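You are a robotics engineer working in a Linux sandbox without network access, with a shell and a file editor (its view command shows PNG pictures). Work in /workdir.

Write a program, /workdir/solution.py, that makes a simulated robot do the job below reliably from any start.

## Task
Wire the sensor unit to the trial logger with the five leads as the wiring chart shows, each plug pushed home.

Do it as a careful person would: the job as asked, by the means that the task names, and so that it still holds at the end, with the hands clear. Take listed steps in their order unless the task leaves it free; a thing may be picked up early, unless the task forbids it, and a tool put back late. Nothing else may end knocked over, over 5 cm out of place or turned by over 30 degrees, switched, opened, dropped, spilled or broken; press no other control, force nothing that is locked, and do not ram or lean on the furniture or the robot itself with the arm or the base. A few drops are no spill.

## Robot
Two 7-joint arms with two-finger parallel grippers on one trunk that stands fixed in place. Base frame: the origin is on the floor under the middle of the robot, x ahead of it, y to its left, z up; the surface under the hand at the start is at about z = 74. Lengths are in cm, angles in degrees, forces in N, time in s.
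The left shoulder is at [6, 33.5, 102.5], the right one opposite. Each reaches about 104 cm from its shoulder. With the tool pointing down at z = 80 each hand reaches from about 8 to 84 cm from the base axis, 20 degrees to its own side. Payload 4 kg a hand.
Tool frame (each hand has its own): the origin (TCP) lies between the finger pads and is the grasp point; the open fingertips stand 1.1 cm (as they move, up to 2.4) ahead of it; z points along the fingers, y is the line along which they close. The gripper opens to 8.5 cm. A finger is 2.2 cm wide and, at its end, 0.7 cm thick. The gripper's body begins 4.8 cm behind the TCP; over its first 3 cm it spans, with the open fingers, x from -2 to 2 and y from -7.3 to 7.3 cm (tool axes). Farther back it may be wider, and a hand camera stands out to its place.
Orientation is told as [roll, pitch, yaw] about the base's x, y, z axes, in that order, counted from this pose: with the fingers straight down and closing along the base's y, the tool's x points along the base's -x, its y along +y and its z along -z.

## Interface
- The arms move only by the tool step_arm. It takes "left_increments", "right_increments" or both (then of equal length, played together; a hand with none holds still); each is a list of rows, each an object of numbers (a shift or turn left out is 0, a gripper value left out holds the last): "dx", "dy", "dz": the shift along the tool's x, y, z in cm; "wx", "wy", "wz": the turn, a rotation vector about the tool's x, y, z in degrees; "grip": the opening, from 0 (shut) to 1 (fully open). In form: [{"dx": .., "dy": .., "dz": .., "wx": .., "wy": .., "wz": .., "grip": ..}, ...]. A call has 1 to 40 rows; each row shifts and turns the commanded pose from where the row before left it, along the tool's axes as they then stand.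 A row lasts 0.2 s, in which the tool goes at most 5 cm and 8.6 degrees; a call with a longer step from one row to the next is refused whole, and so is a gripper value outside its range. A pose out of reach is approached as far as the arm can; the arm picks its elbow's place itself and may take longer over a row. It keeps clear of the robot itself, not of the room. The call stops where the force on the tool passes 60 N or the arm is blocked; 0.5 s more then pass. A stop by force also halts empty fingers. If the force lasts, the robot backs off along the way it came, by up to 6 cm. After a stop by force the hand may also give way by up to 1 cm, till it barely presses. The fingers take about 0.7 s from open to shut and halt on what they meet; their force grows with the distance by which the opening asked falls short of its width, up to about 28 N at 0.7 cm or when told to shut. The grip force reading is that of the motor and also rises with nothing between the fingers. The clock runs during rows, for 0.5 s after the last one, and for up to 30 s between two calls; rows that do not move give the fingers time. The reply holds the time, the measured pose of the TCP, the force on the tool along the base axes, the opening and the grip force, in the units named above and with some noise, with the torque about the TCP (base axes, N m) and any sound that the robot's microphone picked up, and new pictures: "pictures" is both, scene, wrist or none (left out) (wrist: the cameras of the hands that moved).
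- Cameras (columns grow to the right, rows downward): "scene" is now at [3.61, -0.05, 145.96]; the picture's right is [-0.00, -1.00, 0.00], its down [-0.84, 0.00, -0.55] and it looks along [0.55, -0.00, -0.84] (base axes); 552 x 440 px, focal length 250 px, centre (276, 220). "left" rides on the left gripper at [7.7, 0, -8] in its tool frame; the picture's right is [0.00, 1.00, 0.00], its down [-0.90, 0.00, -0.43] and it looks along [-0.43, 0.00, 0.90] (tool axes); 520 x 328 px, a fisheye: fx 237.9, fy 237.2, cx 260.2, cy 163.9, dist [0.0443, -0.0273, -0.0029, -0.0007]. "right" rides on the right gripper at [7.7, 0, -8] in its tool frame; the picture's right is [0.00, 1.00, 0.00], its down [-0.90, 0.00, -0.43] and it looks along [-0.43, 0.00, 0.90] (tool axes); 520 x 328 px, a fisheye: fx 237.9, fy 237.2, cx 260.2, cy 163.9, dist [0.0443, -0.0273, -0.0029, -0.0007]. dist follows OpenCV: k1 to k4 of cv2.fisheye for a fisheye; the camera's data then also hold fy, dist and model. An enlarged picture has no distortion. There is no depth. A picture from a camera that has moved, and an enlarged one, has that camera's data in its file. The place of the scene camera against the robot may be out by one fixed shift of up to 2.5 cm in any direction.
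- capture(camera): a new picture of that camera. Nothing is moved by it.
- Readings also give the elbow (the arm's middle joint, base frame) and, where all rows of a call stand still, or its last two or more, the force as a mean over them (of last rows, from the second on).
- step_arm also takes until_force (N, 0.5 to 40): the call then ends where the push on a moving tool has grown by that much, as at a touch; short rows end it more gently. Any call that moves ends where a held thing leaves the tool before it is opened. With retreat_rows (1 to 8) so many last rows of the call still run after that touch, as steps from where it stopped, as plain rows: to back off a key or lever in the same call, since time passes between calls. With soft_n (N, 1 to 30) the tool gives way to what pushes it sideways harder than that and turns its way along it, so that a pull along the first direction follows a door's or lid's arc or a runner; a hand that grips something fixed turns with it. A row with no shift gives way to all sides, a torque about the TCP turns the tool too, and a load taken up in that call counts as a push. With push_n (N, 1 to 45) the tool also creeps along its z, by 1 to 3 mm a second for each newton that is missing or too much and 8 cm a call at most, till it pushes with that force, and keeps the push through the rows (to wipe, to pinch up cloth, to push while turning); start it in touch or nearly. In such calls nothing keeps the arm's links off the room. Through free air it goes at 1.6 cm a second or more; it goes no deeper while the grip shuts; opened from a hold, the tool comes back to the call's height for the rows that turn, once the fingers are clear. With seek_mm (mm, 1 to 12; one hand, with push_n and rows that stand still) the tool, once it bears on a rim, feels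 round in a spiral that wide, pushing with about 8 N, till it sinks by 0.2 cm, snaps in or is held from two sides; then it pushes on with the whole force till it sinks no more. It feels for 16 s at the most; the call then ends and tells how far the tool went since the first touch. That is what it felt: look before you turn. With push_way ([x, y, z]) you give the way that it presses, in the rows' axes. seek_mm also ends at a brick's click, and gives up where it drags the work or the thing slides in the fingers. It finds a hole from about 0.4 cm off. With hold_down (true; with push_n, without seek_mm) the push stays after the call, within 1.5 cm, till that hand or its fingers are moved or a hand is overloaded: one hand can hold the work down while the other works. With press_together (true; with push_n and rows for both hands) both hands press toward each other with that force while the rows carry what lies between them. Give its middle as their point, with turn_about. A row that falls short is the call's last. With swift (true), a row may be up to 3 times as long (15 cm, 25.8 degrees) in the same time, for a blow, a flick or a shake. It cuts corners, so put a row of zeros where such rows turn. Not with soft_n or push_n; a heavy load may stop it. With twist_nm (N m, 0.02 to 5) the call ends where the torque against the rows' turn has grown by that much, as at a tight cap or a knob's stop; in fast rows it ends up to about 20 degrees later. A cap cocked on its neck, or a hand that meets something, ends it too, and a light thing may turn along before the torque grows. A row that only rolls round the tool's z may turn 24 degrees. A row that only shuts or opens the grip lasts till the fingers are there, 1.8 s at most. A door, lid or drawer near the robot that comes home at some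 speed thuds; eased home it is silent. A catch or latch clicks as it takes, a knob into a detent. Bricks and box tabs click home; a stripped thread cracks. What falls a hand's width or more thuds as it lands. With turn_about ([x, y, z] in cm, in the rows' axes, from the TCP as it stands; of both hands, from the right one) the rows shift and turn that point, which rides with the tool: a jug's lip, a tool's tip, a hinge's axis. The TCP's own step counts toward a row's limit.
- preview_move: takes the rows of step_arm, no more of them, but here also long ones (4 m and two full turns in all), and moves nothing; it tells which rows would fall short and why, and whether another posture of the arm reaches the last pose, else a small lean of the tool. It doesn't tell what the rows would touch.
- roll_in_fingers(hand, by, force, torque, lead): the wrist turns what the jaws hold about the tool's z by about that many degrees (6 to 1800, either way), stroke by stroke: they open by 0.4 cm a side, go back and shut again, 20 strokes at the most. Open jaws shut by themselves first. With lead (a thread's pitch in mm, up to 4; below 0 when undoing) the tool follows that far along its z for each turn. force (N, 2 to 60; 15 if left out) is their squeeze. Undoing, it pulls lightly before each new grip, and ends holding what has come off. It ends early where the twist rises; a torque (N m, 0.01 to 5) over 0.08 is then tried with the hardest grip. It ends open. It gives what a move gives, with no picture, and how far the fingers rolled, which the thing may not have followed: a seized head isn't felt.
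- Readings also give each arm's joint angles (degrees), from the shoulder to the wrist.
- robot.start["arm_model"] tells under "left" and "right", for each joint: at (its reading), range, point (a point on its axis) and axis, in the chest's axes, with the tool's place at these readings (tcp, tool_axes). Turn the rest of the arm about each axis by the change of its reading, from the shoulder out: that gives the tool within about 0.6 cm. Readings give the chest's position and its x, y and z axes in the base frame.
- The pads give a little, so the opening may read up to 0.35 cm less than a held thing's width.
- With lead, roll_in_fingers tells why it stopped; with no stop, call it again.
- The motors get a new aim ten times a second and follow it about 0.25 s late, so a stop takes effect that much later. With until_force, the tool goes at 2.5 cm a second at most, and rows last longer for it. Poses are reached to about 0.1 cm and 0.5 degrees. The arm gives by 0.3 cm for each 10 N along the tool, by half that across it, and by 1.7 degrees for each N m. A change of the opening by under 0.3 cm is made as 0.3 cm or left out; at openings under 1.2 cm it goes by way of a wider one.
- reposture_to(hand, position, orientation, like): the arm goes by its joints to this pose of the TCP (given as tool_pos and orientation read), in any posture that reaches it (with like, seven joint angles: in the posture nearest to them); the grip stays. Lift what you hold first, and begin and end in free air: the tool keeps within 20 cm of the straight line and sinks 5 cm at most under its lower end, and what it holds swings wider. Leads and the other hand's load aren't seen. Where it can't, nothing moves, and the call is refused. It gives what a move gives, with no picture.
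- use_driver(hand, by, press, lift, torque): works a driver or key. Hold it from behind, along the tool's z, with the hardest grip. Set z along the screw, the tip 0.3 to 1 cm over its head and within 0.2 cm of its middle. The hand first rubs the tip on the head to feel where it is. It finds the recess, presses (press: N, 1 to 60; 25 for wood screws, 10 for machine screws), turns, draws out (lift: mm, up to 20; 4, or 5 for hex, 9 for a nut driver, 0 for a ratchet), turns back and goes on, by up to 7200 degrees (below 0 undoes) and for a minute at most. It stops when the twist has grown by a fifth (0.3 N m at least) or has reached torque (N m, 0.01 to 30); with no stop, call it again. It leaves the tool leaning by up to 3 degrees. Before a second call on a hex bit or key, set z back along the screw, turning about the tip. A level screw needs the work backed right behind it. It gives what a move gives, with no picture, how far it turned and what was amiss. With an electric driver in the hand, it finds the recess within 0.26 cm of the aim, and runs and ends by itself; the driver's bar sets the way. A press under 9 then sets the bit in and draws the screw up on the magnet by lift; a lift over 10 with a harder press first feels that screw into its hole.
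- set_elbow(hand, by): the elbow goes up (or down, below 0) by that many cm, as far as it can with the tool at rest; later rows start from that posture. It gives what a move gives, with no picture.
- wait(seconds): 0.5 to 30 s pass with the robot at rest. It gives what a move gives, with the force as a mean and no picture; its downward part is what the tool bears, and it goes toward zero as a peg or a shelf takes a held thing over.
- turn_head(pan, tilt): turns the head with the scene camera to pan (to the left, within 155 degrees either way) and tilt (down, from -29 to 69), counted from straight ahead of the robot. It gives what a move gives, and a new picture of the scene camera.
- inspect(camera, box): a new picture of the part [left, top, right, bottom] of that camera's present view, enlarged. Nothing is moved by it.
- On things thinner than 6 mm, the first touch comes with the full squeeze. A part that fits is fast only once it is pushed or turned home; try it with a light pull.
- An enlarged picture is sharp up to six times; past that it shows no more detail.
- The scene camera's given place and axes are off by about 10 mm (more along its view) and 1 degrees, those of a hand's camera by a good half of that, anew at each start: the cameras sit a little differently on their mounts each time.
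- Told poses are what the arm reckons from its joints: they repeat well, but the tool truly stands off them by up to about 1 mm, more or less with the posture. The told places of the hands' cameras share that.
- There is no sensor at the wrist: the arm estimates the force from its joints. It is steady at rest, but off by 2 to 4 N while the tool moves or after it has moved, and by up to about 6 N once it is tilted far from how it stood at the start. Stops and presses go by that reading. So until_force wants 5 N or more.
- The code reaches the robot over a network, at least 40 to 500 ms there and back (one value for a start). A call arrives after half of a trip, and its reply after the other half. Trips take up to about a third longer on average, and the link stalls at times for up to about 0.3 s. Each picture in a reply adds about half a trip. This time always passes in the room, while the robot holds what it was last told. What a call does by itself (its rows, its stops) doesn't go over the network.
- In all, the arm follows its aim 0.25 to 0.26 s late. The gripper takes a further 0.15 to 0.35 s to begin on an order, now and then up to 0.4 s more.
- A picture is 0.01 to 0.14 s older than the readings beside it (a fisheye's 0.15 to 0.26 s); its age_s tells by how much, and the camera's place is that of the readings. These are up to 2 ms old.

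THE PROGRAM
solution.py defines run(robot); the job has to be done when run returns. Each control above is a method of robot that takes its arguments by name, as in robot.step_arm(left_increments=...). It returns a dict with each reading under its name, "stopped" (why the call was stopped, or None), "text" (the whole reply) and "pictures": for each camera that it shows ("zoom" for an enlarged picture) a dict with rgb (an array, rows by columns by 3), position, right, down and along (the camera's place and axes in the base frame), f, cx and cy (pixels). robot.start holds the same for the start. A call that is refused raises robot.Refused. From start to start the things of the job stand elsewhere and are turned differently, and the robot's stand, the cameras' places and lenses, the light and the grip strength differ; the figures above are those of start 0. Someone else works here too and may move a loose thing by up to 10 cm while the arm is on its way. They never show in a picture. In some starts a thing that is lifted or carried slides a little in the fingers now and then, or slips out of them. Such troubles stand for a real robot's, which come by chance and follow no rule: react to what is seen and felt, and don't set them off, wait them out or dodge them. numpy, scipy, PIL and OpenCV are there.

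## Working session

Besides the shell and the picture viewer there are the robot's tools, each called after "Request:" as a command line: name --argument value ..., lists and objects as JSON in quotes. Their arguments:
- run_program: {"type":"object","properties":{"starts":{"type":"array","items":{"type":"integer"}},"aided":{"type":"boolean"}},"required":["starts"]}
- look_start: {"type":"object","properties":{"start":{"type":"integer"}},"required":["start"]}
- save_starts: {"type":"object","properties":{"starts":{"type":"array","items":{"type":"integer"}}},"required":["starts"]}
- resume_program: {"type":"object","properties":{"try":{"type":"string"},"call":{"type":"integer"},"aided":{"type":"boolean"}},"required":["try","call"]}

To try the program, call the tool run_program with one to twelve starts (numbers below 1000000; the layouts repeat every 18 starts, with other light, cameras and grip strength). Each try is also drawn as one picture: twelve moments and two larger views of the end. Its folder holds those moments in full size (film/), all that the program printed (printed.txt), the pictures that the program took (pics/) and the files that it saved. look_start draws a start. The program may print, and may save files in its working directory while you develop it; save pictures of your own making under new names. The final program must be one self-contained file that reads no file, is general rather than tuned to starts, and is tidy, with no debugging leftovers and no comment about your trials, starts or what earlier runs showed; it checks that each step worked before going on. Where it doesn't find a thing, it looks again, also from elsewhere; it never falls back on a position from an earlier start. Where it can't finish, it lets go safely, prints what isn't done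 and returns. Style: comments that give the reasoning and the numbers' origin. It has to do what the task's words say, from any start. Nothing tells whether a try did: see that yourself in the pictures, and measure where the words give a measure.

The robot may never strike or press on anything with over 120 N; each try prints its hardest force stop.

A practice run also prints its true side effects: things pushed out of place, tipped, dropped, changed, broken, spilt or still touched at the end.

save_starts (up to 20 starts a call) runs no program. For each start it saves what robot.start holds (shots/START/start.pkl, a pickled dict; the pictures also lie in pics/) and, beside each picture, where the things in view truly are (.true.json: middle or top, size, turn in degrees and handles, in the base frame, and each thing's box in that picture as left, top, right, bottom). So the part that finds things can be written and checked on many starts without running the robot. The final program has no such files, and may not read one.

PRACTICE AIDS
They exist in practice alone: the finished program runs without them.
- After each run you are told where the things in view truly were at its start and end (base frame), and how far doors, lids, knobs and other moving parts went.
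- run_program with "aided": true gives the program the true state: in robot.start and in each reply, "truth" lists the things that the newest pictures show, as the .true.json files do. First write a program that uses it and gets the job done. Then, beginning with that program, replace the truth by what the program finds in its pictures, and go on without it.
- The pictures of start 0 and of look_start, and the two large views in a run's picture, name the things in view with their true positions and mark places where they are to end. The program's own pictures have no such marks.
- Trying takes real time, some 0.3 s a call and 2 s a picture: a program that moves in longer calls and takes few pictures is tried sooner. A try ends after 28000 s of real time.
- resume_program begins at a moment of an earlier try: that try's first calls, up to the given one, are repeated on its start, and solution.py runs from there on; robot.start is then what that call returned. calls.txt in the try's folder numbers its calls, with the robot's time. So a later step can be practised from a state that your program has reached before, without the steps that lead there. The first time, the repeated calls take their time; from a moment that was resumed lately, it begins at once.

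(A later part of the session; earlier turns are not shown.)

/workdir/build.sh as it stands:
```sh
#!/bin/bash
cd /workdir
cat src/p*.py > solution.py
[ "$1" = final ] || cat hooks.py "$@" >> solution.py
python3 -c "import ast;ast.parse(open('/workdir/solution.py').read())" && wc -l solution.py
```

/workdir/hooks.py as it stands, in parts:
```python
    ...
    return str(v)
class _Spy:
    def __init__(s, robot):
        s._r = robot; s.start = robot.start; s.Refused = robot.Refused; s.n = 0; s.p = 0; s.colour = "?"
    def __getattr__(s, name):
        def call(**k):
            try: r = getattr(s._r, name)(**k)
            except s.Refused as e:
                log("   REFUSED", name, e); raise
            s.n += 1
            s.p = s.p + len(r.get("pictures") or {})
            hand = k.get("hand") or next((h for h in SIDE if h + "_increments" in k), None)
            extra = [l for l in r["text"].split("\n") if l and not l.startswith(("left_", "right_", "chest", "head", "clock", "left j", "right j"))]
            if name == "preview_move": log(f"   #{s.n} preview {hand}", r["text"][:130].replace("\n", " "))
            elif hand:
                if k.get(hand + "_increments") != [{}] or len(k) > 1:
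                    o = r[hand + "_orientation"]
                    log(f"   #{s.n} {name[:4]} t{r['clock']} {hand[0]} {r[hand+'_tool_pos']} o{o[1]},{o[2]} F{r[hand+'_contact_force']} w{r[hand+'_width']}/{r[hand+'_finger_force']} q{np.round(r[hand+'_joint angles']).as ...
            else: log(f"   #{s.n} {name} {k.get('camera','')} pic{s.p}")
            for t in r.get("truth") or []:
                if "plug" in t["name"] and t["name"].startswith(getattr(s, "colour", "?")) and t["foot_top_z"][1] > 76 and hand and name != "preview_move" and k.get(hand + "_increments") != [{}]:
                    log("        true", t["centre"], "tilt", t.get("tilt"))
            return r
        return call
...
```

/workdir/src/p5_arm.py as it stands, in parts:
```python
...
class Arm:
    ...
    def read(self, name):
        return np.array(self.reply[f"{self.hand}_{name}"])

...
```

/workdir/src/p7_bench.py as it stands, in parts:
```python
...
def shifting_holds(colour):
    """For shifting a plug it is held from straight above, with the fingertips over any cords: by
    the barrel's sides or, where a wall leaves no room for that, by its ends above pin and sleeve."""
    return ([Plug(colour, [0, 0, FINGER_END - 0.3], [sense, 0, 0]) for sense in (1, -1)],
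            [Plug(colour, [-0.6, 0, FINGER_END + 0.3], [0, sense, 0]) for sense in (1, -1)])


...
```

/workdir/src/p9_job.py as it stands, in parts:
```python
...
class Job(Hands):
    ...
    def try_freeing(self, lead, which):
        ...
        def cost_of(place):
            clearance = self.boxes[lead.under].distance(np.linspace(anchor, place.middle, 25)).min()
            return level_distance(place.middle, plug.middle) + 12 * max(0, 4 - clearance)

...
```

```bash
cd /workdir && grep -v "true\|inspect\|capture" runs/022_start15/log.txt | cut -c1-170 | sed 's/q\[[^]]*\]//' | sed 's/  */ /g' | head -80; python3 summ.py 022
```

```text
 #1 turn_head pic1
>> look []
 = follow_box [<box [62.85, 6.88, 78.72] -88.9> 0.93]
 = follow_box [<box [59.29, -18.35, 78.88] -86.9> 0.94]
 = sight_lead L(88 red {0:<red [42.82, 7.44, 74.7] az90.0 el0.0> 1:<red [43.94, -40.14, 74.7] az-90.0 el0.0>} None)
 = sight_lead L(-200 blue {0:<blue [53.94, 8.62, 74.7] az100.0 el0.0> 1:<blue [63.95, -38.14, 74.7] az-75.0 el0.0>} 1)
 = sight_lead L(274 yellow {0:<yellow [30.2, 18.14, 74.7] az90.0 el0.0> 1:<yellow [29.44, -29.66, 74.7] az-90.0 el0.0>} None)
 = sight_lead L(84 green {0:<green [40.37, 9.14, 74.7] az85.0 el0.0> 1:<green [39.52, -38.71, 74.7] az-90.0 el0.0>} None)
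 = sight_lead L(81 white {0:<white [37.4, 24.44, 74.7] az90.0 el0.0> 1:<white [30.94, -22.19, 74.7] az-120.0 el0.0>} None)
 = options blue freeing0:4 freeing1:-4 crowd [0.00 0.10]
>> try_freeing [L(-200 blue {0:<blue [53.94, 8.62, 74.7] az100.0 el0.0> 1:<blue [63.95, -38.14, 74.7] az-75.0 el0.0>} 1) 1]
 = clear_places [<blue [33.94, -38.64, 74.7] az-112.9 el0.0> <blue [33.94, -35.64, 74.7] az-114.3 el0.0> <blue [35.44, -34.14, 74.7] az-89.4 el0.0> <blue [35.44, -40.14,
>> shift [<blue [63.95, -38.14, 74.7] az-75.0 el0.0> <blue [33.94, -38.64, 74.7] az-112.9 el0.0> [90.92 right <blue [-0.6, 0.0, 2.65] az90.0 el0.0> [-33,68,-84,65,-112,-9
>> take [right [-33,68,-84,65,-112,-94,163] <blue [-0.6, 0.0, 2.65] az90.0 el0.0> <blue [63.95, -38.14, 74.7] az-75.0 el0.0>]
 #5 repo t122.3 r [64.56,-38.01,90.4] o0.0,-165.1 F[-0.5,-0.2,1.7] w8.51/0.0 
 #6 step t124.0 r [64.44,-37.98,84.27] o-0.1,-165.0 F[-0.1,0.4,0.5] w5.51/0.1 
 = fit_plug [<blue [63.78, -38.01, 74.69] az-78.4 el0.1> 1.00]
 = sight_plug <blue [63.78, -38.01, 74.69] az-78.4 el0.0>
 #9 step t127.1 r [64.45,-37.98,84.28] o-0.1,-165.0 F[-0.1,0.3,0.5] w4.62/0.2 
 #10 step t128.1 r [64.43,-37.92,82.38] o0.0,-168.3 F[0.1,-0.4,1.0] w4.62/0.1 
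 #11 step t131.0 r [64.35,-37.81,77.31] o-0.1,-168.3 F[-0.3,-0.8,0.8] w4.62/0.0 
 #12 step t132.9 r [64.57,-37.87,77.77] o0.4,-168.4 F[0.3,-1.7,7.4] w0.0/22.3 
!! take the blue plug is not in the fingers
!! shift the blue plug is not in the fingers
!! try_freeing the blue plug is not in the fingers
 #13 step t134.7 r [64.56,-37.85,77.82] o0.4,-168.3 F[-1.0,-0.5,1.4] w1.18/0.0 
>> rest [right]
 #14 step t136.3 r [64.43,-37.75,87.54] o0.0,-168.3 F[-0.5,0.3,-1.0] w1.18/0.0 
 #15 repo t142.8 r [42.0,-54.04,102.0] o28.1,65.1 F[0.8,-0.3,-0.9] w1.18/0.1 
>> look []
 = follow_box [<box [62.85, 6.88, 78.72] -88.9> 0.93]
 = follow_box [<box [59.29, -18.35, 78.88] -86.9> 0.94]
 = sight_lead L(88 red {0:<red [42.82, 7.59, 74.7] az90.0 el0.0> 1:<red [43.94, -40.14, 74.7] az-90.0 el0.0>} None)
 = sight_lead L(-200 blue {0:<blue [53.87, 8.69, 74.7] az100.0 el0.0> 1:<blue [64.2, -37.96, 74.7] az-75.0 el0.0>} 1)
 = sight_lead L(274 yellow {0:<yellow [30.2, 18.14, 74.7] az90.0 el0.0> 1:<yellow [29.44, -29.59, 74.7] az-90.0 el0.0>} None)
 = sight_lead L(84 green {0:<green [40.37, 8.94, 74.7] az85.0 el0.0> 1:<green [39.52, -38.64, 74.7] az-90.0 el0.0>} None)
 = sight_lead L(81 white {0:<white [37.4, 24.52, 74.7] az90.0 el0.0> 1:<white [30.82, -22.31, 74.7] az-120.0 el0.0>} None)
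 = options blue freeing0:4 freeing1:-4 crowd [0.00 0.11]
>> try_freeing [L(-200 blue {0:<blue [53.87, 8.69, 74.7] az100.0 el0.0> 1:<blue [64.2, -37.96, 74.7] az-75.0 el0.0>} 1) 0]
 = clear_places [<blue [50.44, 7.86, 74.7] az106.7 el0.0> <blue [48.94, 10.86, 74.7] az107.4 el0.0> <blue [47.44, 7.86, 74.7] az110.1 el0.0> <blue [45.94, 10.86, 74.7] a
>> shift [<blue [53.87, 8.69, 74.7] az100.0 el0.0> <blue [50.44, 7.86, 74.7] az106.7 el0.0> [19.41 left <blue [-0.6, 0.0, 2.65] az-90.0 el0.0> [2,48,-49,77,-144,-71,117]]
>> take [left [2,48,-49,77,-144,-71,117] <blue [-0.6, 0.0, 2.65] az-90.0 el0.0> <blue [53.87, 8.69, 74.7] az100.0 el0.0>]
 #19 repo t151.1 l [54.45,8.8,90.32] o-0.1,-170.1 F[0.2,0.0,-1.0] w8.51/0.1 
 #20 step t152.8 l [54.47,8.81,84.39] o0.1,-170.0 F[0.9,-1.5,-1.4] w5.51/0.1 
 = fit_plug [<blue [54.0, 8.69, 74.65] az105.1 el-0.8> 0.87]
 = sight_plug <blue [54.0, 8.69, 74.65] az105.1 el-0.0>
 #23 step t155.8 l [54.47,8.81,84.4] o0.1,-170.0 F[0.9,-1.5,-1.4] w4.62/0.1 
 #24 step t156.8 l [54.57,8.78,82.31] o0.0,-164.7 F[0.8,-0.1,-0.7] w4.62/0.0 
 #25 step t159.6 l [54.57,8.9,77.3] o-0.1,-165.2 F[0.9,0.1,-0.3] w4.62/0.0 
 #26 step t161.5 l [54.55,8.87,77.35] o-0.1,-165.2 F[1.6,-1.5,1.3] w3.18/31.5 
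 = take [54.58,8.84,77.3,15.08,0.0]
>> tip_box [right 1]
 #27 step t163.7 r [42.01,-54.03,101.97] o28.1,64.7 F[0.0,-0.6,0.0] w0.0/26.5 
 #28 repo t169.0 r [64.09,-23.07,90.45] o-14.8,3.2 F[1.0,0.0,-1.8] w0.0/25.5 
 #29 step t170.4 r [64.16,-23.1,81.94] o-15.2,3.2 F[-0.5,0.5,0.2] w0.0/26.2 
 #30 step t172.1 r [64.29,-23.1,81.43] o-15.3,2.6 F[2.1,-0.1,6.2] w0.0/21.7 
 #31 step t173.2 r [64.33,-23.1,81.4] o-15.2,2.7 F[-1.8,-0.9,13.0] w0.0/22.0 
 #32 step t174.5 r [64.34,-23.12,81.4] o-15.1,2.7 F[-5.5,-1.6,18.5] w0.0/21.8 
 #33 step t175.7 r [64.39,-23.11,81.39] o-14.9,2.8 F[-11.2,-2.8,26.4] w0.0/22.2 
 #34 step t176.9 r [64.42,-23.08,81.4] o-14.8,2.8 F[-15.0,-3.3,33.5] w0.0/22.0 
 #35 step t178.1 r [64.86,-23.06,81.38] o-15.2,2.8 F[-11.6,-3.5,34.8] w0.0/22.1 
 #36 step t179.3 r [65.58,-23.02,81.28] o-16.2,2.7 F[-3.6,-2.1,35.1] w0.0/21.9 
 = tip_box [-0.9,-0.05,2.23]
 #37 step t183.1 l [51.01,8.08,79.3] o0.2,-163.2 F[0.9,-0.8,-0.3] w3.18/31.5 
 #38 step t184.6 l [51.07,8.08,77.41] o0.2,-163.2 F[1.3,-0.7,-1.1] w3.18/31.5 
 #39 step t187.3 r [64.33,-23.07,81.47] o-15.5,2.6 F[4.0,0.9,4.7] w0.0/21.9 
 = try_freeing True
 #40 step t188.7 l [51.11,8.06,77.39] o0.2,-163.2 F[1.3,-0.8,-0.9] w4.4/0.0 
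>> rest [left]
 #41 step t190.1 l [51.11,8.01,87.99] o0.2,-163.2 F[1.4,-0.8,-1.3] w4.4/0.1 
 #42 repo t193.9 l [42.07,54.03,101.96] o28.1,-64.8 F[0.3,-0.4,-1.8] w4.4/0.1 
 #43 step t195.7 r [64.34,-23.09,81.49] o-15.3,2.6 F[0.9,0.3,0.1] w1.18/0.0 
>> rest [right]
 #44 step t196.9 r [64.05,-23.17,87.5] o-15.1,2.7 F[1.0,0.4,-0.2] w1.18/0.0 
 #45 repo t202.4 r [41.95,-53.98,102.02] o28.0,65.1 F[0.3,-1.1,0.6] w1.18/0.1 
>> look []
 = follow_box [<box [62.85, 6.88, 78.72] -88.9> 0.93]
 = follow_box [<box [59.44, -18.32, 78.88] -86.6> 0.90]
 = sight_lead L(88 red {0:<red [42.82, 7.44, 74.7] az90.0 el0.0> 1:<red [43.94, -40.14, 74.7] az-90.0 el0.0>} None)
 = sight_lead L(-200 blue {0:<blue [50.77, 8.06, 74.7] az100.0 el0.0> 1:<blue [64.2, -37.96, 74.7] az-75.0 el0.0>} 1)
022_start15 t=272 SHIFT-blue@15 [take the blue plug is not in the fingers@26] SHIFT-blue@47 TIP_BOX@59 SHIFT-blue@98 TIP_BOX@110 
```

```bash
cd /workdir && python3 - <<'E'
def sub(p,a,b,cnt=1):
    s=open(p).read(); assert a in s,(p,a); open(p,'w').write(s.replace(a,b,cnt))
sub('src/p7_bench.py',"FINGER_END + 0.3]","FINGER_END + 0.1]")
sub('src/p9_job.py',"12 * max(0, 4 - clearance)","10 * max(0, 2.5 - clearance)")
sub('hooks.py',"            s.n += 1\n","            s.n += 1\n            if s.n > _LIMIT: raise RuntimeError('call limit')\n")
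sub('hooks.py',"class _Spy:","_LIMIT = 720\nclass _Spy:")
E
./build.sh
```

```text
1883 solution.py
```

Request:
run_program --starts '[6,8,15,14,13,9,4,10,11,16,17,1]' --aided true

```text
start 6: the program ran to its end; ended at 1010 s after 547 calls; force stops 0; side effects: none; picture: runs/023_start6/film.png
truly, at the start (base frame, cm): red lead middle [44.9, -5.0, 74.3]; red plug middle [45.5, 19.7, 74.7], turned 0.0 degrees; red plug middle [43.1, -29.7, 74.7], turned 178.0 degrees; blue lead middle [56.0, -2.2, 74.3]; blue plug middle [55.2, 22.7, 74.7], turned -179.0 degrees; blue plug middle [56.9, -27.0, 74.7], turned 2.0 degrees; yellow lead middle [36.8, 6.1, 74.3]; yellow plug middle [37.2, 30.9, 74.7], turned 179.0 degrees; yellow plug middle [36.5, -18.8, 74.7], turned 0.0 degrees; green lead middle [61.6, 15.5, 74.3]; green plug middle [65.0, 40.2, 74.7], turned 169.0 degrees; green plug middle [58.1, -9.1, 74.7], turned -6.0 degrees; white lead middle [45.3, 6.3, 74.3]; white plug middle [41.3, 30.8, 74.7], turned -173.0 degrees; white plug middle [48.3, -18.4, 74.7], turned 1.0 degrees; trial logger middle [67.2, -6.8, 76.4], turned -89.0 degrees
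truly, at the end (base frame, cm): red lead middle [66.6, 13.8, 83.7]; red plug middle [65.1, 26.2, 79.4], turned 45.0 degrees; red plug middle [67.1, -2.8, 79.4], turned -175.0 degrees; blue lead middle [67.3, 11.9, 86.2]; blue plug middle [65.1, 22.2, 79.4], turned -48.0 degrees; blue plug middle [67.0, 1.2, 79.4], turned -172.0 degrees; yellow lead middle [70.1, 3.4, 89.7]; yellow plug middle [65.1, 18.2, 79.4], turned -8.0 degrees; yellow plug middle [67.3, -10.8, 79.4], turned 173.0 degrees; green lead middle [66.1, 2.9, 82.5]; green plug middle [65.1, 14.2, 79.4], turned -4.0 degrees; green plug middle [67.4, -14.8, 79.4], turned -43.0 degrees; white lead middle [73.0, 2.0, 88.8]; white plug middle [65.2, 10.2, 79.4], turned -10.0 degrees; white plug middle [67.2, -6.9, 79.4], turned -174.0 degrees

start 8: the program ran to its end; ended at 928 s after 503 calls; force stops 0; side effects: none; picture: runs/023_start8/film.png
truly, at the start (base frame, cm): red lead middle [46.1, -6.6, 74.3]; red plug middle [42.3, 18.0, 74.7], turned 1.0 degrees; red plug middle [49.2, -31.4, 74.7], turned -173.0 degrees; blue lead middle [58.1, -1.5, 74.2]; blue plug middle [54.6, 23.2, 74.7], turned -172.0 degrees; blue plug middle [61.8, -26.1, 75.0], turned 53.0 degrees; yellow lead middle [31.9, 2.7, 74.3]; yellow plug middle [31.2, 27.6, 74.7], turned -179.0 degrees; yellow plug middle [32.7, -22.2, 74.7], turned 2.0 degrees; green lead middle [50.3, 14.2, 74.3]; green plug middle [48.3, 39.0, 74.7], turned -176.0 degrees; green plug middle [52.4, -10.6, 74.7], turned 5.0 degrees; white lead middle [43.5, 13.9, 74.3]; white plug middle [43.5, 38.8, 74.7], turned 180.0 degrees; white plug middle [43.5, -10.9, 74.7], turned 0.0 degrees; trial logger middle [62.7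, -9.5, 76.5], turned -92.0 degrees
truly, at the end (base frame, cm): red lead middle [68.7, 9.4, 85.9]; red plug middle [62.6, 24.4, 79.4], turned 11.0 degrees; red plug middle [62.9, -5.5, 79.4], turned 168.0 degrees; blue lead middle [65.0, 6.6, 83.0]; blue plug middle [62.7, 20.4, 79.4], turned -129.0 degrees; blue plug middle [63.0, -1.5, 79.4], turned 178.0 degrees; yellow lead middle [68.1, 0.5, 86.2]; yellow plug middle [62.7, 16.4, 79.4], turned -6.0 degrees; yellow plug middle [62.6, -13.5, 79.4], turned 133.0 degrees; green lead middle [66.2, -0.3, 87.1]; green plug middle [62.8, 12.4, 79.4], turned 2.0 degrees; green plug middle [62.4, -17.5, 79.4], turned -98.0 degrees; white lead middle [69.1, 2.5, 85.1]; white plug middle [62.9, 8.4, 79.4], turned 9.0 degrees; white plug middle [62.7, -9.5, 79.4], turned -114.0 degrees

start 15: the program ran to its end; ended at 960 s after 502 calls; force stops 0; side effects: none; picture: runs/023_start15/film.png
truly, at the start (base frame, cm): red lead middle [43.4, -16.3, 74.3]; red plug middle [42.8, 8.5, 74.7], turned -179.0 degrees; red plug middle [44.0, -41.2, 74.7], turned 2.0 degrees; blue lead middle [59.0, -14.7, 74.3]; blue plug middle [53.8, 9.7, 74.7], turned 13.0 degrees; blue plug middle [63.9, -39.1, 74.7], turned -170.0 degrees; yellow lead middle [29.9, -5.7, 74.3]; yellow plug middle [30.3, 19.2, 74.7], turned 179.0 degrees; yellow plug middle [29.5, -30.6, 74.7], turned 1.0 degrees; green lead middle [39.5, -14.8, 74.3]; green plug middle [40.7, 10.1, 74.7], turned 174.0 degrees; green plug middle [39.4, -39.7, 74.7], turned 0.0 degrees; white lead middle [37.0, 0.4, 74.3]; white plug middle [37.3, 25.2, 74.7], turned 177.0 degrees; white plug middle [30.3, -23.1, 74.8], turned 20.0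 degrees; sensor unit middle [62.8, 6.9, 76.4], turned -89.0 degrees
truly, at the end (base frame, cm): red lead middle [64.2, -1.9, 88.4]; red plug middle [62.7, 14.9, 79.4], turned -141.0 degrees; red plug middle [59.2, -14.4, 79.4], turned -178.0 degrees; blue lead middle [63.6, -3.0, 83.4]; blue plug middle [62.7, 10.9, 79.4], turned -121.0 degrees; blue plug middle [59.0, -10.4, 79.4], turned 174.0 degrees; yellow lead middle [66.3, -8.6, 88.0]; yellow plug middle [62.8, 6.9, 79.4], turned -7.0 degrees; yellow plug middle [59.6, -22.4, 79.4], turned 157.0 degrees; green lead middle [65.3, -10.8, 89.3]; green plug middle [62.9, 2.9, 79.4], turned 24.0 degrees; green plug middle [59.8, -26.4, 79.4], turned -172.0 degrees; white lead middle [68.1, -12.2, 87.9]; white plug middle [63.0, -1.1, 79.4], turned -4.0 degrees; white plug middle [59.4, -18.4, 79.4], turned 169.0 degrees

start 14: the program ran to its end; ended at 1125 s after 584 calls; force stops 0; side effects: none; picture: runs/023_start14/film.png
truly, at the start (base frame, cm): red lead middle [46.2, 4.7, 74.3]; red plug middle [46.0, 29.6, 74.7], turned -180.0 degrees; red plug middle [46.4, -20.2, 74.7], turned 1.0 degrees; blue lead middle [57.3, 4.9, 74.3]; blue plug middle [57.9, 29.8, 74.7], turned 178.0 degrees; blue plug middle [56.9, -20.0, 74.7], turned -1.0 degrees; yellow lead middle [40.9, -9.4, 74.3]; yellow plug middle [39.1, 15.5, 74.7], turned -176.0 degrees; yellow plug middle [43.1, -34.2, 74.7], turned 6.0 degrees; green lead middle [54.5, -4.2, 74.3]; green plug middle [53.4, 20.7, 74.7], turned -178.0 degrees; green plug middle [55.7, -29.0, 74.7], turned 3.0 degrees; white lead middle [42.7, 1.1, 74.3]; white plug middle [42.6, 26.0, 74.7], turned 179.0 degrees; white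 plug middle [43.5, -23.7, 74.7], turned 4.0 degrees; trial logger middle [66.3, -13.1, 76.4], turned -99.0 degrees
truly, at the end (base frame, cm): red lead middle [71.7, 4.1, 87.8]; red plug middle [67.5, 20.1, 79.4], turned 18.0 degrees; red plug middle [66.9, -9.1, 79.4], turned 118.0 degrees; blue lead middle [67.4, 1.2, 82.6]; blue plug middle [68.2, 16.1, 79.4], turned 12.0 degrees; blue plug middle [67.6, -5.2, 79.4], turned 143.0 degrees; yellow lead middle [72.5, -1.9, 87.8]; yellow plug middle [68.9, 12.2, 79.4], turned 2.0 degrees; yellow plug middle [65.6, -17.0, 79.4], turned 178.0 degrees; green lead middle [68.8, -2.8, 84.0]; green plug middle [69.6, 8.3, 79.4], turned 12.0 degrees; green plug middle [57.6, 2.9, 75.1], turned 57.0 degrees; white lead middle [75.3, -7.2, 84.6]; white plug middle [70.3, 4.3, 79.4], turned 9.0 degrees; white plug middle [66.3, -13.1, 79.4], turned 108.0 degrees
Setback: the green plug did not find its socket.
Setback: the fingers came down on something.
Not done: the green lead is not in the trial logger.

start 13: the program ran to its end; ended at 908 s after 506 calls; force stops 0; side effects: none; picture: runs/023_start13/film.png
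truly, at the start (base frame, cm): red lead middle [47.1, 0.1, 74.3]; red plug middle [45.1, 24.9, 74.7], turned -176.0 degrees; red plug middle [49.1, -24.7, 74.7], turned 5.0 degrees; blue lead middle [56.2, 9.2, 74.3]; blue plug middle [55.7, 34.2, 74.7], turned 1.0 degrees; blue plug middle [55.8, -15.7, 74.7], turned 178.0 degrees; yellow lead middle [35.0, 16.5, 74.3]; yellow plug middle [34.6, 41.4, 74.7], turned -180.0 degrees; yellow plug middle [35.5, -8.3, 74.7], turned 1.0 degrees; green lead middle [54.6, 0.2, 74.3]; green plug middle [49.9, 24.6, 74.7], turned -169.0 degrees; green plug middle [59.5, -24.2, 74.7], turned 12.0 degrees; white lead middle [40.4, 16.7, 74.3]; white plug middle [40.5, 41.5, 74.7], turned 179.0 degrees; white plug middle [40.3, -8.2, 74.7], turned 0.0 degrees; sensor unit middle [65.8, 22.6, 76.4], turned -84.0 degrees
truly, at the end (base frame, cm): red lead middle [69.9, 17.1, 88.2]; red plug middle [65.0, 30.6, 79.4], turned 41.0 degrees; red plug middle [65.0, 1.5, 79.4], turned 175.0 degrees; blue lead middle [69.8, 17.2, 90.6]; blue plug middle [65.4, 26.6, 79.4], turned 36.0 degrees; blue plug middle [65.0, 5.5, 79.4], turned 173.0 degrees; yellow lead middle [70.9, 7.5, 87.7]; yellow plug middle [65.8, 22.6, 79.4], turned -2.0 degrees; yellow plug middle [65.0, -6.5, 79.4], turned -163.0 degrees; green lead middle [66.1, 3.9, 85.5]; green plug middle [66.3, 18.6, 79.4], turned 7.0 degrees; green plug middle [65.0, -10.5, 79.4], turned 131.0 degrees; white lead middle [73.2, 4.7, 87.3]; white plug middle [66.7, 14.7, 79.4], turned 8.0 degrees; white plug middle [65.0, -2.5, 79.4], turned 155.0 degrees

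start 9: the program ran to its end; ended at 824 s after 483 calls; force stops 0; side effects: none; picture: runs/023_start9/film.png
truly, at the start (base frame, cm): red lead middle [45.7, -0.6, 74.3]; red plug middle [38.9, 22.9, 74.7], turned 22.0 degrees; red plug middle [46.2, -25.3, 74.7], turned 176.0 degrees; blue lead middle [50.6, 10.9, 74.3]; blue plug middle [51.9, 35.8, 74.7], turned 177.0 degrees; blue plug middle [49.4, -14.0, 74.7], turned -2.0 degrees; yellow lead middle [32.4, 19.6, 74.4]; yellow plug middle [40.2, 42.8, 74.7], turned -16.0 degrees; yellow plug middle [31.2, -3.9, 74.7], turned -166.0 degrees; green lead middle [44.0, 11.5, 74.4]; green plug middle [44.9, 36.1, 74.7], turned 2.0 degrees; green plug middle [43.3, -13.2, 74.7], turned 179.0 degrees; white lead middle [35.0, 14.5, 74.3]; white plug middle [34.7, 39.3, 74.7], turned -10.0 degrees; white plug middle [35.7, -10.4, 74.7], turned 180.0 degrees; sensor unit middle [60.6, 21.3, 76.4], turned -91.0 degrees
truly, at the end (base frame, cm): red lead middle [62.1, 14.9, 85.9]; red plug middle [60.8, 29.3, 79.4], turned -33.0 degrees; red plug middle [60.3, -0.3, 79.4], turned 174.0 degrees; blue lead middle [64.6, 15.7, 91.0]; blue plug middle [60.7, 25.3, 79.4], turned 62.0 degrees; blue plug middle [60.9, 3.6, 79.4], turned 165.0 degrees; yellow lead middle [64.1, 5.3, 88.7]; yellow plug middle [60.6, 21.3, 79.4], turned 6.0 degrees; yellow plug middle [58.9, -8.2, 79.4], turned 123.0 degrees; green lead middle [63.6, 2.4, 89.1]; green plug middle [60.5, 17.3, 79.4], turned 9.0 degrees; green plug middle [58.2, -12.2, 79.4], turned 160.0 degrees; white lead middle [66.9, 3.0, 87.8]; white plug middle [60.4, 13.3, 79.4], turned 15.0 degrees; white plug middle [59.6, -4.3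, 79.4], turned 130.0 degrees

start 4: the program ran to its end; ended at 842 s after 460 calls; force stops 0; side effects: none; picture: runs/023_start4/film.png
truly, at the start (base frame, cm): red lead middle [47.8, -1.4, 74.4]; red plug middle [52.8, 22.9, 74.7], turned 168.0 degrees; red plug middle [44.3, -25.9, 74.7], turned -8.0 degrees; blue lead middle [59.3, 12.9, 74.3]; blue plug middle [59.3, 37.8, 74.7], turned 179.0 degrees; blue plug middle [59.3, -12.0, 74.7], turned 0.0 degrees; yellow lead middle [40.7, 7.3, 74.3]; yellow plug middle [41.5, 32.1, 74.7], turned 178.0 degrees; yellow plug middle [39.9, -17.6, 74.7], turned -1.0 degrees; green lead middle [53.3, 9.3, 74.3]; green plug middle [55.6, 33.8, 74.7], turned -6.0 degrees; green plug middle [49.8, -15.2, 74.7], turned 175.0 degrees; white lead middle [50.1, 1.6, 74.4]; white plug middle [45.7, 26.1, 74.7], turned -173.0 degrees; white plug middle [56.1, -22.5, 74.7], turned 20.0 degrees; sensor unit middle [69.9, 22.3, 76.4], turned -85.0 degrees
truly, at the end (base frame, cm): red lead middle [74.9, 16.7, 88.0]; red plug middle [69.2, 30.3, 79.4], turned 54.0 degrees; red plug middle [70.0, 1.4, 79.4], turned 170.0 degrees; blue lead middle [70.8, 19.6, 85.4]; blue plug middle [69.5, 26.3, 79.4], turned 55.0 degrees; blue plug middle [70.2, 5.4, 79.4], turned 168.0 degrees; yellow lead middle [74.7, 9.6, 87.0]; yellow plug middle [69.9, 22.3, 79.4], turned 49.0 degrees; yellow plug middle [69.7, -6.6, 79.4], turned -173.0 degrees; green lead middle [70.6, 2.5, 83.8]; green plug middle [70.2, 18.3, 79.4], turned 5.0 degrees; green plug middle [69.6, -10.6, 79.4], turned 126.0 degrees; white lead middle [76.6, 8.5, 88.8]; white plug middle [70.6, 14.3, 79.4], turned 18.0 degrees; white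 plug middle [69.9, -2.6, 79.4], turned -171.0 degrees

start 10: the program ran to its end; ended at 753 s after 443 calls; force stops 0; side effects: none; picture: runs/023_start10/film.png
truly, at the start (base frame, cm): red lead middle [53.6, -12.0, 74.4]; red plug middle [46.9, 11.8, 74.7], turned 12.0 degrees; red plug middle [57.1, -36.6, 74.7], turned -175.0 degrees; blue lead middle [51.1, -10.1, 74.3]; blue plug middle [57.2, 13.6, 74.7], turned 169.0 degrees; blue plug middle [47.8, -33.9, 74.7], turned 8.0 degrees; yellow lead middle [36.0, -10.8, 74.3]; yellow plug middle [34.5, 14.1, 74.7], turned -177.0 degrees; yellow plug middle [37.6, -35.6, 74.7], turned 4.0 degrees; green lead middle [50.0, 2.2, 74.5]; green plug middle [54.3, 26.3, 74.7], turned -5.0 degrees; green plug middle [51.4, -21.4, 74.7], turned -148.0 degrees; white lead middle [44.2, 5.8, 74.3]; white plug middle [44.1, 30.7, 74.7], turned 180.0 degrees; white plug middle [44.3, -19.1, 74.7], turned 1.0 degrees; trial logger middle [68.2, -13.0, 76.4], turned -94.0 degrees
truly, at the end (base frame, cm): red lead middle [74.7, 3.8, 87.2]; red plug middle [71.4, 20.1, 79.4], turned -144.0 degrees; red plug middle [68.4, -9.0, 79.4], turned 168.0 degrees; blue lead middle [76.3, 4.9, 87.5]; blue plug middle [70.3, 16.3, 79.4], turned -118.0 degrees; blue plug middle [68.7, -5.0, 79.4], turned 171.0 degrees; yellow lead middle [74.2, -2.0, 86.8]; yellow plug middle [69.2, 12.4, 79.4], turned 20.0 degrees; yellow plug middle [67.9, -17.0, 79.4], turned -176.0 degrees; green lead middle [73.0, -6.9, 87.7]; green plug middle [68.1, 8.6, 79.4], turned -1.0 degrees; green plug middle [67.7, -21.0, 79.4], turned 142.0 degrees; white lead middle [75.0, -2.8, 86.1]; white plug middle [67.0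, 4.7, 79.4], turned -17.0 degrees; white plug middle [68.2, -13.0, 79.4], turned 171.0 degrees

start 11: the program ran to its end; ended at 756 s after 450 calls; force stops 0; side effects: none; picture: runs/023_start11/film.png
truly, at the start (base frame, cm): red lead middle [42.1, -5.2, 74.3]; red plug middle [36.1, 18.6, 74.7], turned -167.0 degrees; red plug middle [41.4, -29.6, 74.7], turned -14.0 degrees; blue lead middle [47.0, 9.8, 74.3]; blue plug middle [46.5, 34.7, 74.7], turned -179.0 degrees; blue plug middle [47.6, -15.1, 74.7], turned 2.0 degrees; yellow lead middle [30.8, 8.3, 74.3]; yellow plug middle [35.6, 32.2, 74.7], turned 177.0 degrees; yellow plug middle [25.3, -15.5, 74.7], turned -4.0 degrees; green lead middle [41.1, 3.5, 74.4]; green plug middle [39.8, 26.7, 74.7], turned 26.0 degrees; green plug middle [38.1, -20.6, 74.7], turned -176.0 degrees; white lead middle [29.7, 6.7, 74.4]; white plug middle [30.6, 31.0, 74.7], turned 158.0 degrees; white plug middle [29.4, -17.9, 74.7], turned -13.0 degrees; trial logger middle [56.5, -6.8, 76.4], turned -85.0 degrees
truly, at the end (base frame, cm): red lead middle [56.9, 11.4, 85.6]; red plug middle [56.5, 25.6, 79.4], turned -36.0 degrees; red plug middle [56.1, -2.8, 79.4], turned -175.0 degrees; blue lead middle [56.2, 15.9, 85.2]; blue plug middle [56.0, 21.6, 79.4], turned 32.0 degrees; blue plug middle [55.8, 1.1, 79.4], turned -177.0 degrees; yellow lead middle [61.1, 2.9, 88.8]; yellow plug middle [55.6, 17.6, 79.4], turned -7.0 degrees; yellow plug middle [56.8, -10.8, 79.4], turned 145.0 degrees; green lead middle [60.7, -0.5, 89.1]; green plug middle [55.1, 13.7, 79.4], turned -3.0 degrees; green plug middle [57.1, -14.8, 79.4], turned 171.0 degrees; white lead middle [62.6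, 1.1, 88.5]; white plug middle [54.6, 9.7, 79.4], turned -16.0 degrees; white plug middle [56.5, -6.8, 79.4], turned -171.0 degrees

start 16: the program ran to its end; ended at 821 s after 476 calls; force stops 0; side effects: none; picture: runs/023_start16/film.png
truly, at the start (base frame, cm): red lead middle [46.7, -4.5, 74.3]; red plug middle [44.2, 20.3, 74.7], turned -175.0 degrees; red plug middle [49.3, -29.2, 74.7], turned 6.0 degrees; blue lead middle [55.6, 5.4, 74.3]; blue plug middle [56.7, 30.3, 74.7], turned 177.0 degrees; blue plug middle [54.6, -19.5, 74.7], turned -2.0 degrees; yellow lead middle [34.2, 7.3, 74.3]; yellow plug middle [34.4, 32.2, 74.7], turned 179.0 degrees; yellow plug middle [34.0, -17.6, 74.7], turned 0.0 degrees; green lead middle [50.4, 6.5, 74.3]; green plug middle [50.8, 31.4, 74.7], turned 179.0 degrees; green plug middle [50.1, -18.4, 74.7], turned 0.0 degrees; white lead middle [38.7, -0.1, 74.3]; white plug middle [39.7, 24.8, 74.7], turned 177.0 degrees; white plug middle [37.8, -25.0, 74.7], turned -2.0 degrees; trial logger middle [65.6, -8.6, 76.4], turned -77.0 degrees
truly, at the end (base frame, cm): red lead middle [66.0, 12.1, 83.0]; red plug middle [65.1, 25.1, 79.4], turned 31.0 degrees; red plug middle [64.7, -4.7, 79.4], turned -161.0 degrees; blue lead middle [65.7, 14.5, 85.8]; blue plug middle [65.3, 21.1, 79.4], turned 25.0 degrees; blue plug middle [63.8, -0.8, 79.4], turned -159.0 degrees; yellow lead middle [71.7, 1.5, 84.6]; yellow plug middle [65.7, 17.1, 79.4], turned -4.0 degrees; yellow plug middle [66.4, -12.5, 79.4], turned 167.0 degrees; green lead middle [71.7, -1.2, 87.7]; green plug middle [66.0, 13.1, 79.4], turned 14.0 degrees; green plug middle [67.3, -16.4, 79.4], turned 150.0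 degrees; white lead middle [72.6, 3.0, 88.0]; white plug middle [66.3, 9.1, 79.4], turned 14.0 degrees; white plug middle [65.6, -8.6, 79.4], turned -162.0 degrees

start 17: the program ran to its end; ended at 790 s after 464 calls; force stops 0; side effects: none; picture: runs/023_start17/film.png
truly, at the start (base frame, cm): red lead middle [46.3, -2.2, 74.3]; red plug middle [47.0, 22.7, 74.7], turned 178.0 degrees; red plug middle [45.6, -27.0, 74.7], turned -1.0 degrees; blue lead middle [55.3, -5.4, 74.3]; blue plug middle [54.3, 19.5, 74.7], turned -178.0 degrees; blue plug middle [56.4, -30.3, 74.7], turned 3.0 degrees; yellow lead middle [35.2, -6.3, 74.3]; yellow plug middle [35.2, 18.6, 74.7], turned 180.0 degrees; yellow plug middle [35.3, -31.2, 74.7], turned 1.0 degrees; green lead middle [48.7, -11.6, 74.3]; green plug middle [48.2, 13.3, 74.7], turned -179.0 degrees; green plug middle [49.3, -36.5, 74.7], turned 2.0 degrees; white lead middle [40.2, -8.1, 74.3]; white plug middle [40.8, 16.8, 74.7], turned 178.0 degrees; white plug middle [39.6, -33.0, 74.7], turned -1.0 degrees; trial logger middle [65.0, -17.5, 76.4], turned -90.0 degrees
truly, at the end (base frame, cm): red lead middle [65.0, -0.1, 83.3]; red plug middle [62.8, 15.7, 79.4], turned 1.0 degrees; red plug middle [65.0, -13.5, 79.4], turned 145.0 degrees; blue lead middle [64.3, 3.7, 84.1]; blue plug middle [62.9, 11.7, 79.4], turned 43.0 degrees; blue plug middle [65.0, -9.5, 79.4], turned -173.0 degrees; yellow lead middle [69.4, -6.6, 83.0]; yellow plug middle [63.0, 7.7, 79.4], turned -6.0 degrees; yellow plug middle [65.0, -21.5, 79.4], turned -167.0 degrees; green lead middle [67.2, -9.5, 89.7]; green plug middle [63.0, 3.7, 79.4], turned 35.0 degrees; green plug middle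 [65.0, -25.5, 79.4], turned -173.0 degrees; white lead middle [70.8, -10.0, 88.6]; white plug middle [63.1, -0.3, 79.4], turned -1.0 degrees; white plug middle [65.0, -17.5, 79.4], turned 135.0 degrees

start 1: the program ran to its end; ended at 814 s after 430 calls; force stops 0; side effects: none; picture: runs/023_start1/film.png
truly, at the start (base frame, cm): red lead middle [36.3, -16.6, 74.3]; red plug middle [36.3, 8.3, 74.7], turned 179.0 degrees; red plug middle [36.3, -41.5, 74.7], turned 0.0 degrees; blue lead middle [46.5, -7.6, 74.3]; blue plug middle [45.8, 16.2, 74.7], turned 17.0 degrees; blue plug middle [47.3, -31.1, 74.7], turned -157.0 degrees; yellow lead middle [26.7, -13.4, 74.3]; yellow plug middle [28.0, 11.4, 74.7], turned 177.0 degrees; yellow plug middle [25.5, -38.3, 74.7], turned -2.0 degrees; green lead middle [45.2, 1.2, 74.4]; green plug middle [42.0, 25.9, 74.7], turned -173.0 degrees; green plug middle [48.5, -23.4, 74.7], turned 8.0 degrees; white lead middle [33.3, -5.8, 74.3]; white plug middle [32.7, 18.9, 74.7], turned 3.0 degrees; white plug middle [27.4, -29.5, 74.8], turned 136.0 degrees; sensor unit middle [56.0, 8.2, 76.4], turned -97.0 degrees
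truly, at the end (base frame, cm): red lead middle [62.5, 1.1, 87.7]; red plug middle [57.0, 16.2, 79.4], turned -64.0 degrees; red plug middle [57.4, -13.2, 79.4], turned 177.0 degrees; blue lead middle [62.5, 2.9, 89.4]; blue plug middle [56.5, 12.2, 79.4], turned 34.0 degrees; blue plug middle [57.5, -9.2, 79.4], turned -178.0 degrees; yellow lead middle [60.7, -4.8, 88.2]; yellow plug middle [56.0, 8.2, 79.4], turned 50.0 degrees; yellow plug middle [57.0, -21.2, 79.4], turned -180.0 degrees; green lead middle [61.0, -10.3, 88.5]; green plug middle [55.5, 4.3, 79.4], turned -12.0 degrees; green plug middle [56.9, -25.2, 79.4], turned -177.0 degrees; white lead middle [63.2, -9.6, 88.0]; white plug middle [55.0, 0.3, 79.4], turned 2.0 degrees; white plug middle [57.2, -17.2, 79.4], turned 150.0 degrees
```

```bash
cd /workdir && python3 summ.py 023
```

```text
023_start1 t=810 white0L50c81@72 white1R50c88@150 yellow1L60c131@247 yellow0R50c99@332 red1R60c88@435 red0R50c107@511 SHIFT-green@615 green0L50c81@644 green1L50c121@719 SHIFT-blue@822 blue1L40c122@850 blue0R50c123@928 

023_start10 t=750 yellow1R50c72@72 yellow0R50c110@148 white0L50c61@255 white1L50c102@330 green0L50c73@438 green1L50c116@512 red1R50c68@619 red0R50c121@694 SHIFT-blue@800 SHIFT-blue@830 blue1R50c66@858 blue0R50c125@964 

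023_start11 t=754 white0R50c128@72 white1L50c102@155 yellow0L60c104@261 yellow1L50c101@336 green0R40c117@441 green1L40c117@521 red1R50c74@623 red0R50c115@698 SHIFT-blue@802 SHIFT-blue@832 blue1R50c100@860 blue0R40c159@935 r-0.61 REVISIT@1043 

023_start13 t=906 yellow0L60c85@72 SHIFT-yellow@150 yellow1L50c91@195 white0L50c66@299 white1L50c107@374 red1R50c71@477 red0L50c111@579 SHIFT-blue@670 SHIFT-blue@701 blue1L50c92@730 SHIFT-blue@811 SHIFT-blue@853 blue0L50c109@894 SHIFT-green@987 green0L50c79@1015 green1L40c114@1087 r-0.38 REVISIT@1192 r0.16 r-0.30 r0.19 

023_start14 t=1122 yellow1R50c61@72 SHIFT-yellow@150 yellow0R50c97@197 white0L50c65@303 white1L50c122@378 red0L50c62@517 red1L50c105@591 SHIFT-green@698 green0R50c98@727 green1L40c130@808 [enter_socket the green plug did not find its socket@941] LAY_DOWN@946 [plug_in the green plug did not find its socket@956] SHIFT-green@981 SHIFT-green@1033 SHIFT-green@1085 SHIFT-green@1137 SHIFT-blue@1190 blue0L40c83@1220 SHIFT-blue@1293 [take the fingers came down on something@1308] SHIFT-blue@1327 SHIFT-blue@1368 blue1L40c132@1408 

023_start15 t=956 SHIFT-blue@74 TIP_BOX@86 SHIFT-blue@129 TIP_BOX@141 white0L50c68@178 white1R50c102@256 yellow0L50c84@353 SHIFT-yellow@441 yellow1L50c116@495 green1R60c89@598 SHIFT-green@674 green0R50c99@715 red1R60c73@817 red0R50c96@892 SHIFT-blue@996 blue1R50c76@1024 blue0R40c102@1098 

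023_start16 t=818 yellow0L50c68@72 SHIFT-yellow@150 yellow1L50c103@195 white1R50c69@302 r-0.16 SHIFT-white@379 white0R50c104@421 red1R50c63@524 red0R50c120@598 green0L50c66@703 nosnap r0.30 RAKE@761 nosnap r0.30 RAKE@787 green1L50c114@828 SHIFT-blue@934 blue1R50c85@962 blue0L40c109@1034 r0.61 REVISIT@1132 r0.72 

023_start17 t=788 yellow0L50c75@72 SHIFT-yellow@152 yellow1R50c86@195 white0L50c83@289 white1R50c92@366 red0L50c78@459 SHIFT-red@535 red1L50c97@576 SHIFT-green@683 green1R60c75@712 green0R50c94@785 SHIFT-blue@888 SHIFT-blue@918 blue1R50c69@946 blue0R50c100@1018 

023_start4 t=839 yellow1R50c76@75 SHIFT-yellow@153 yellow0R50c127@196 red1R50c71@303 red0L40c146@380 white1R50c69@470 white0L40c107@546 green0L50c63@638 green1L50c104@711 SHIFT-blue@817 SHIFT-blue@847 blue1L50c93@875 nosnap r0.36 RAKE@935 nosnap r0.35 RAKE@963 blue0L40c115@1009 

023_start6 t=1006 SHIFT-green@74 TIP_BOX@86 SHIFT-green@128 TIP_BOX@140 yellow0L50c69@178 SHIFT-yellow@256 yellow1L50c98@299 white0L50c64@403 white1L50c95@480 red1R50c64@583 red0R50c136@657 green0L40c94@762 SHIFT-green@839 green1L50c99@879 SHIFT-blue@983 blue1R50c78@1011 nosnap r0.35 RAKE@1071 nosnap r0.29 RAKE@1099 blue0R50c112@1143 r0.52 REVISIT@1251 r0.67 

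023_start8 t=925 SHIFT-blue@74 TIP_BOX@92 yellow0L60c79@143 yellow1L50c101@219 red1R50c66@328 SHIFT-red@407 red0R50c116@453 white0L50c60@562 white1L40c106@638 SHIFT-green@735 green0L50c64@765 green1L50c98@864 SHIFT-blue@967 SHIFT-blue@997 blue1R50c79@1025 blue0R50c105@1099 

023_start9 t=822 yellow0R60c131@73 yellow1L50c97@157 white0R60c122@263 white1L50c105@344 green0L60c76@449 SHIFT-green@525 green1L40c105@566 red1R50c76@661 red0R50c133@736 SHIFT-blue@842 SHIFT-blue@872 blue1L50c91@900 blue0R40c152@977 r-0.54 REVISIT@1094 r-0.51 REVISIT@1148 r-0.52 r-0.55 
```

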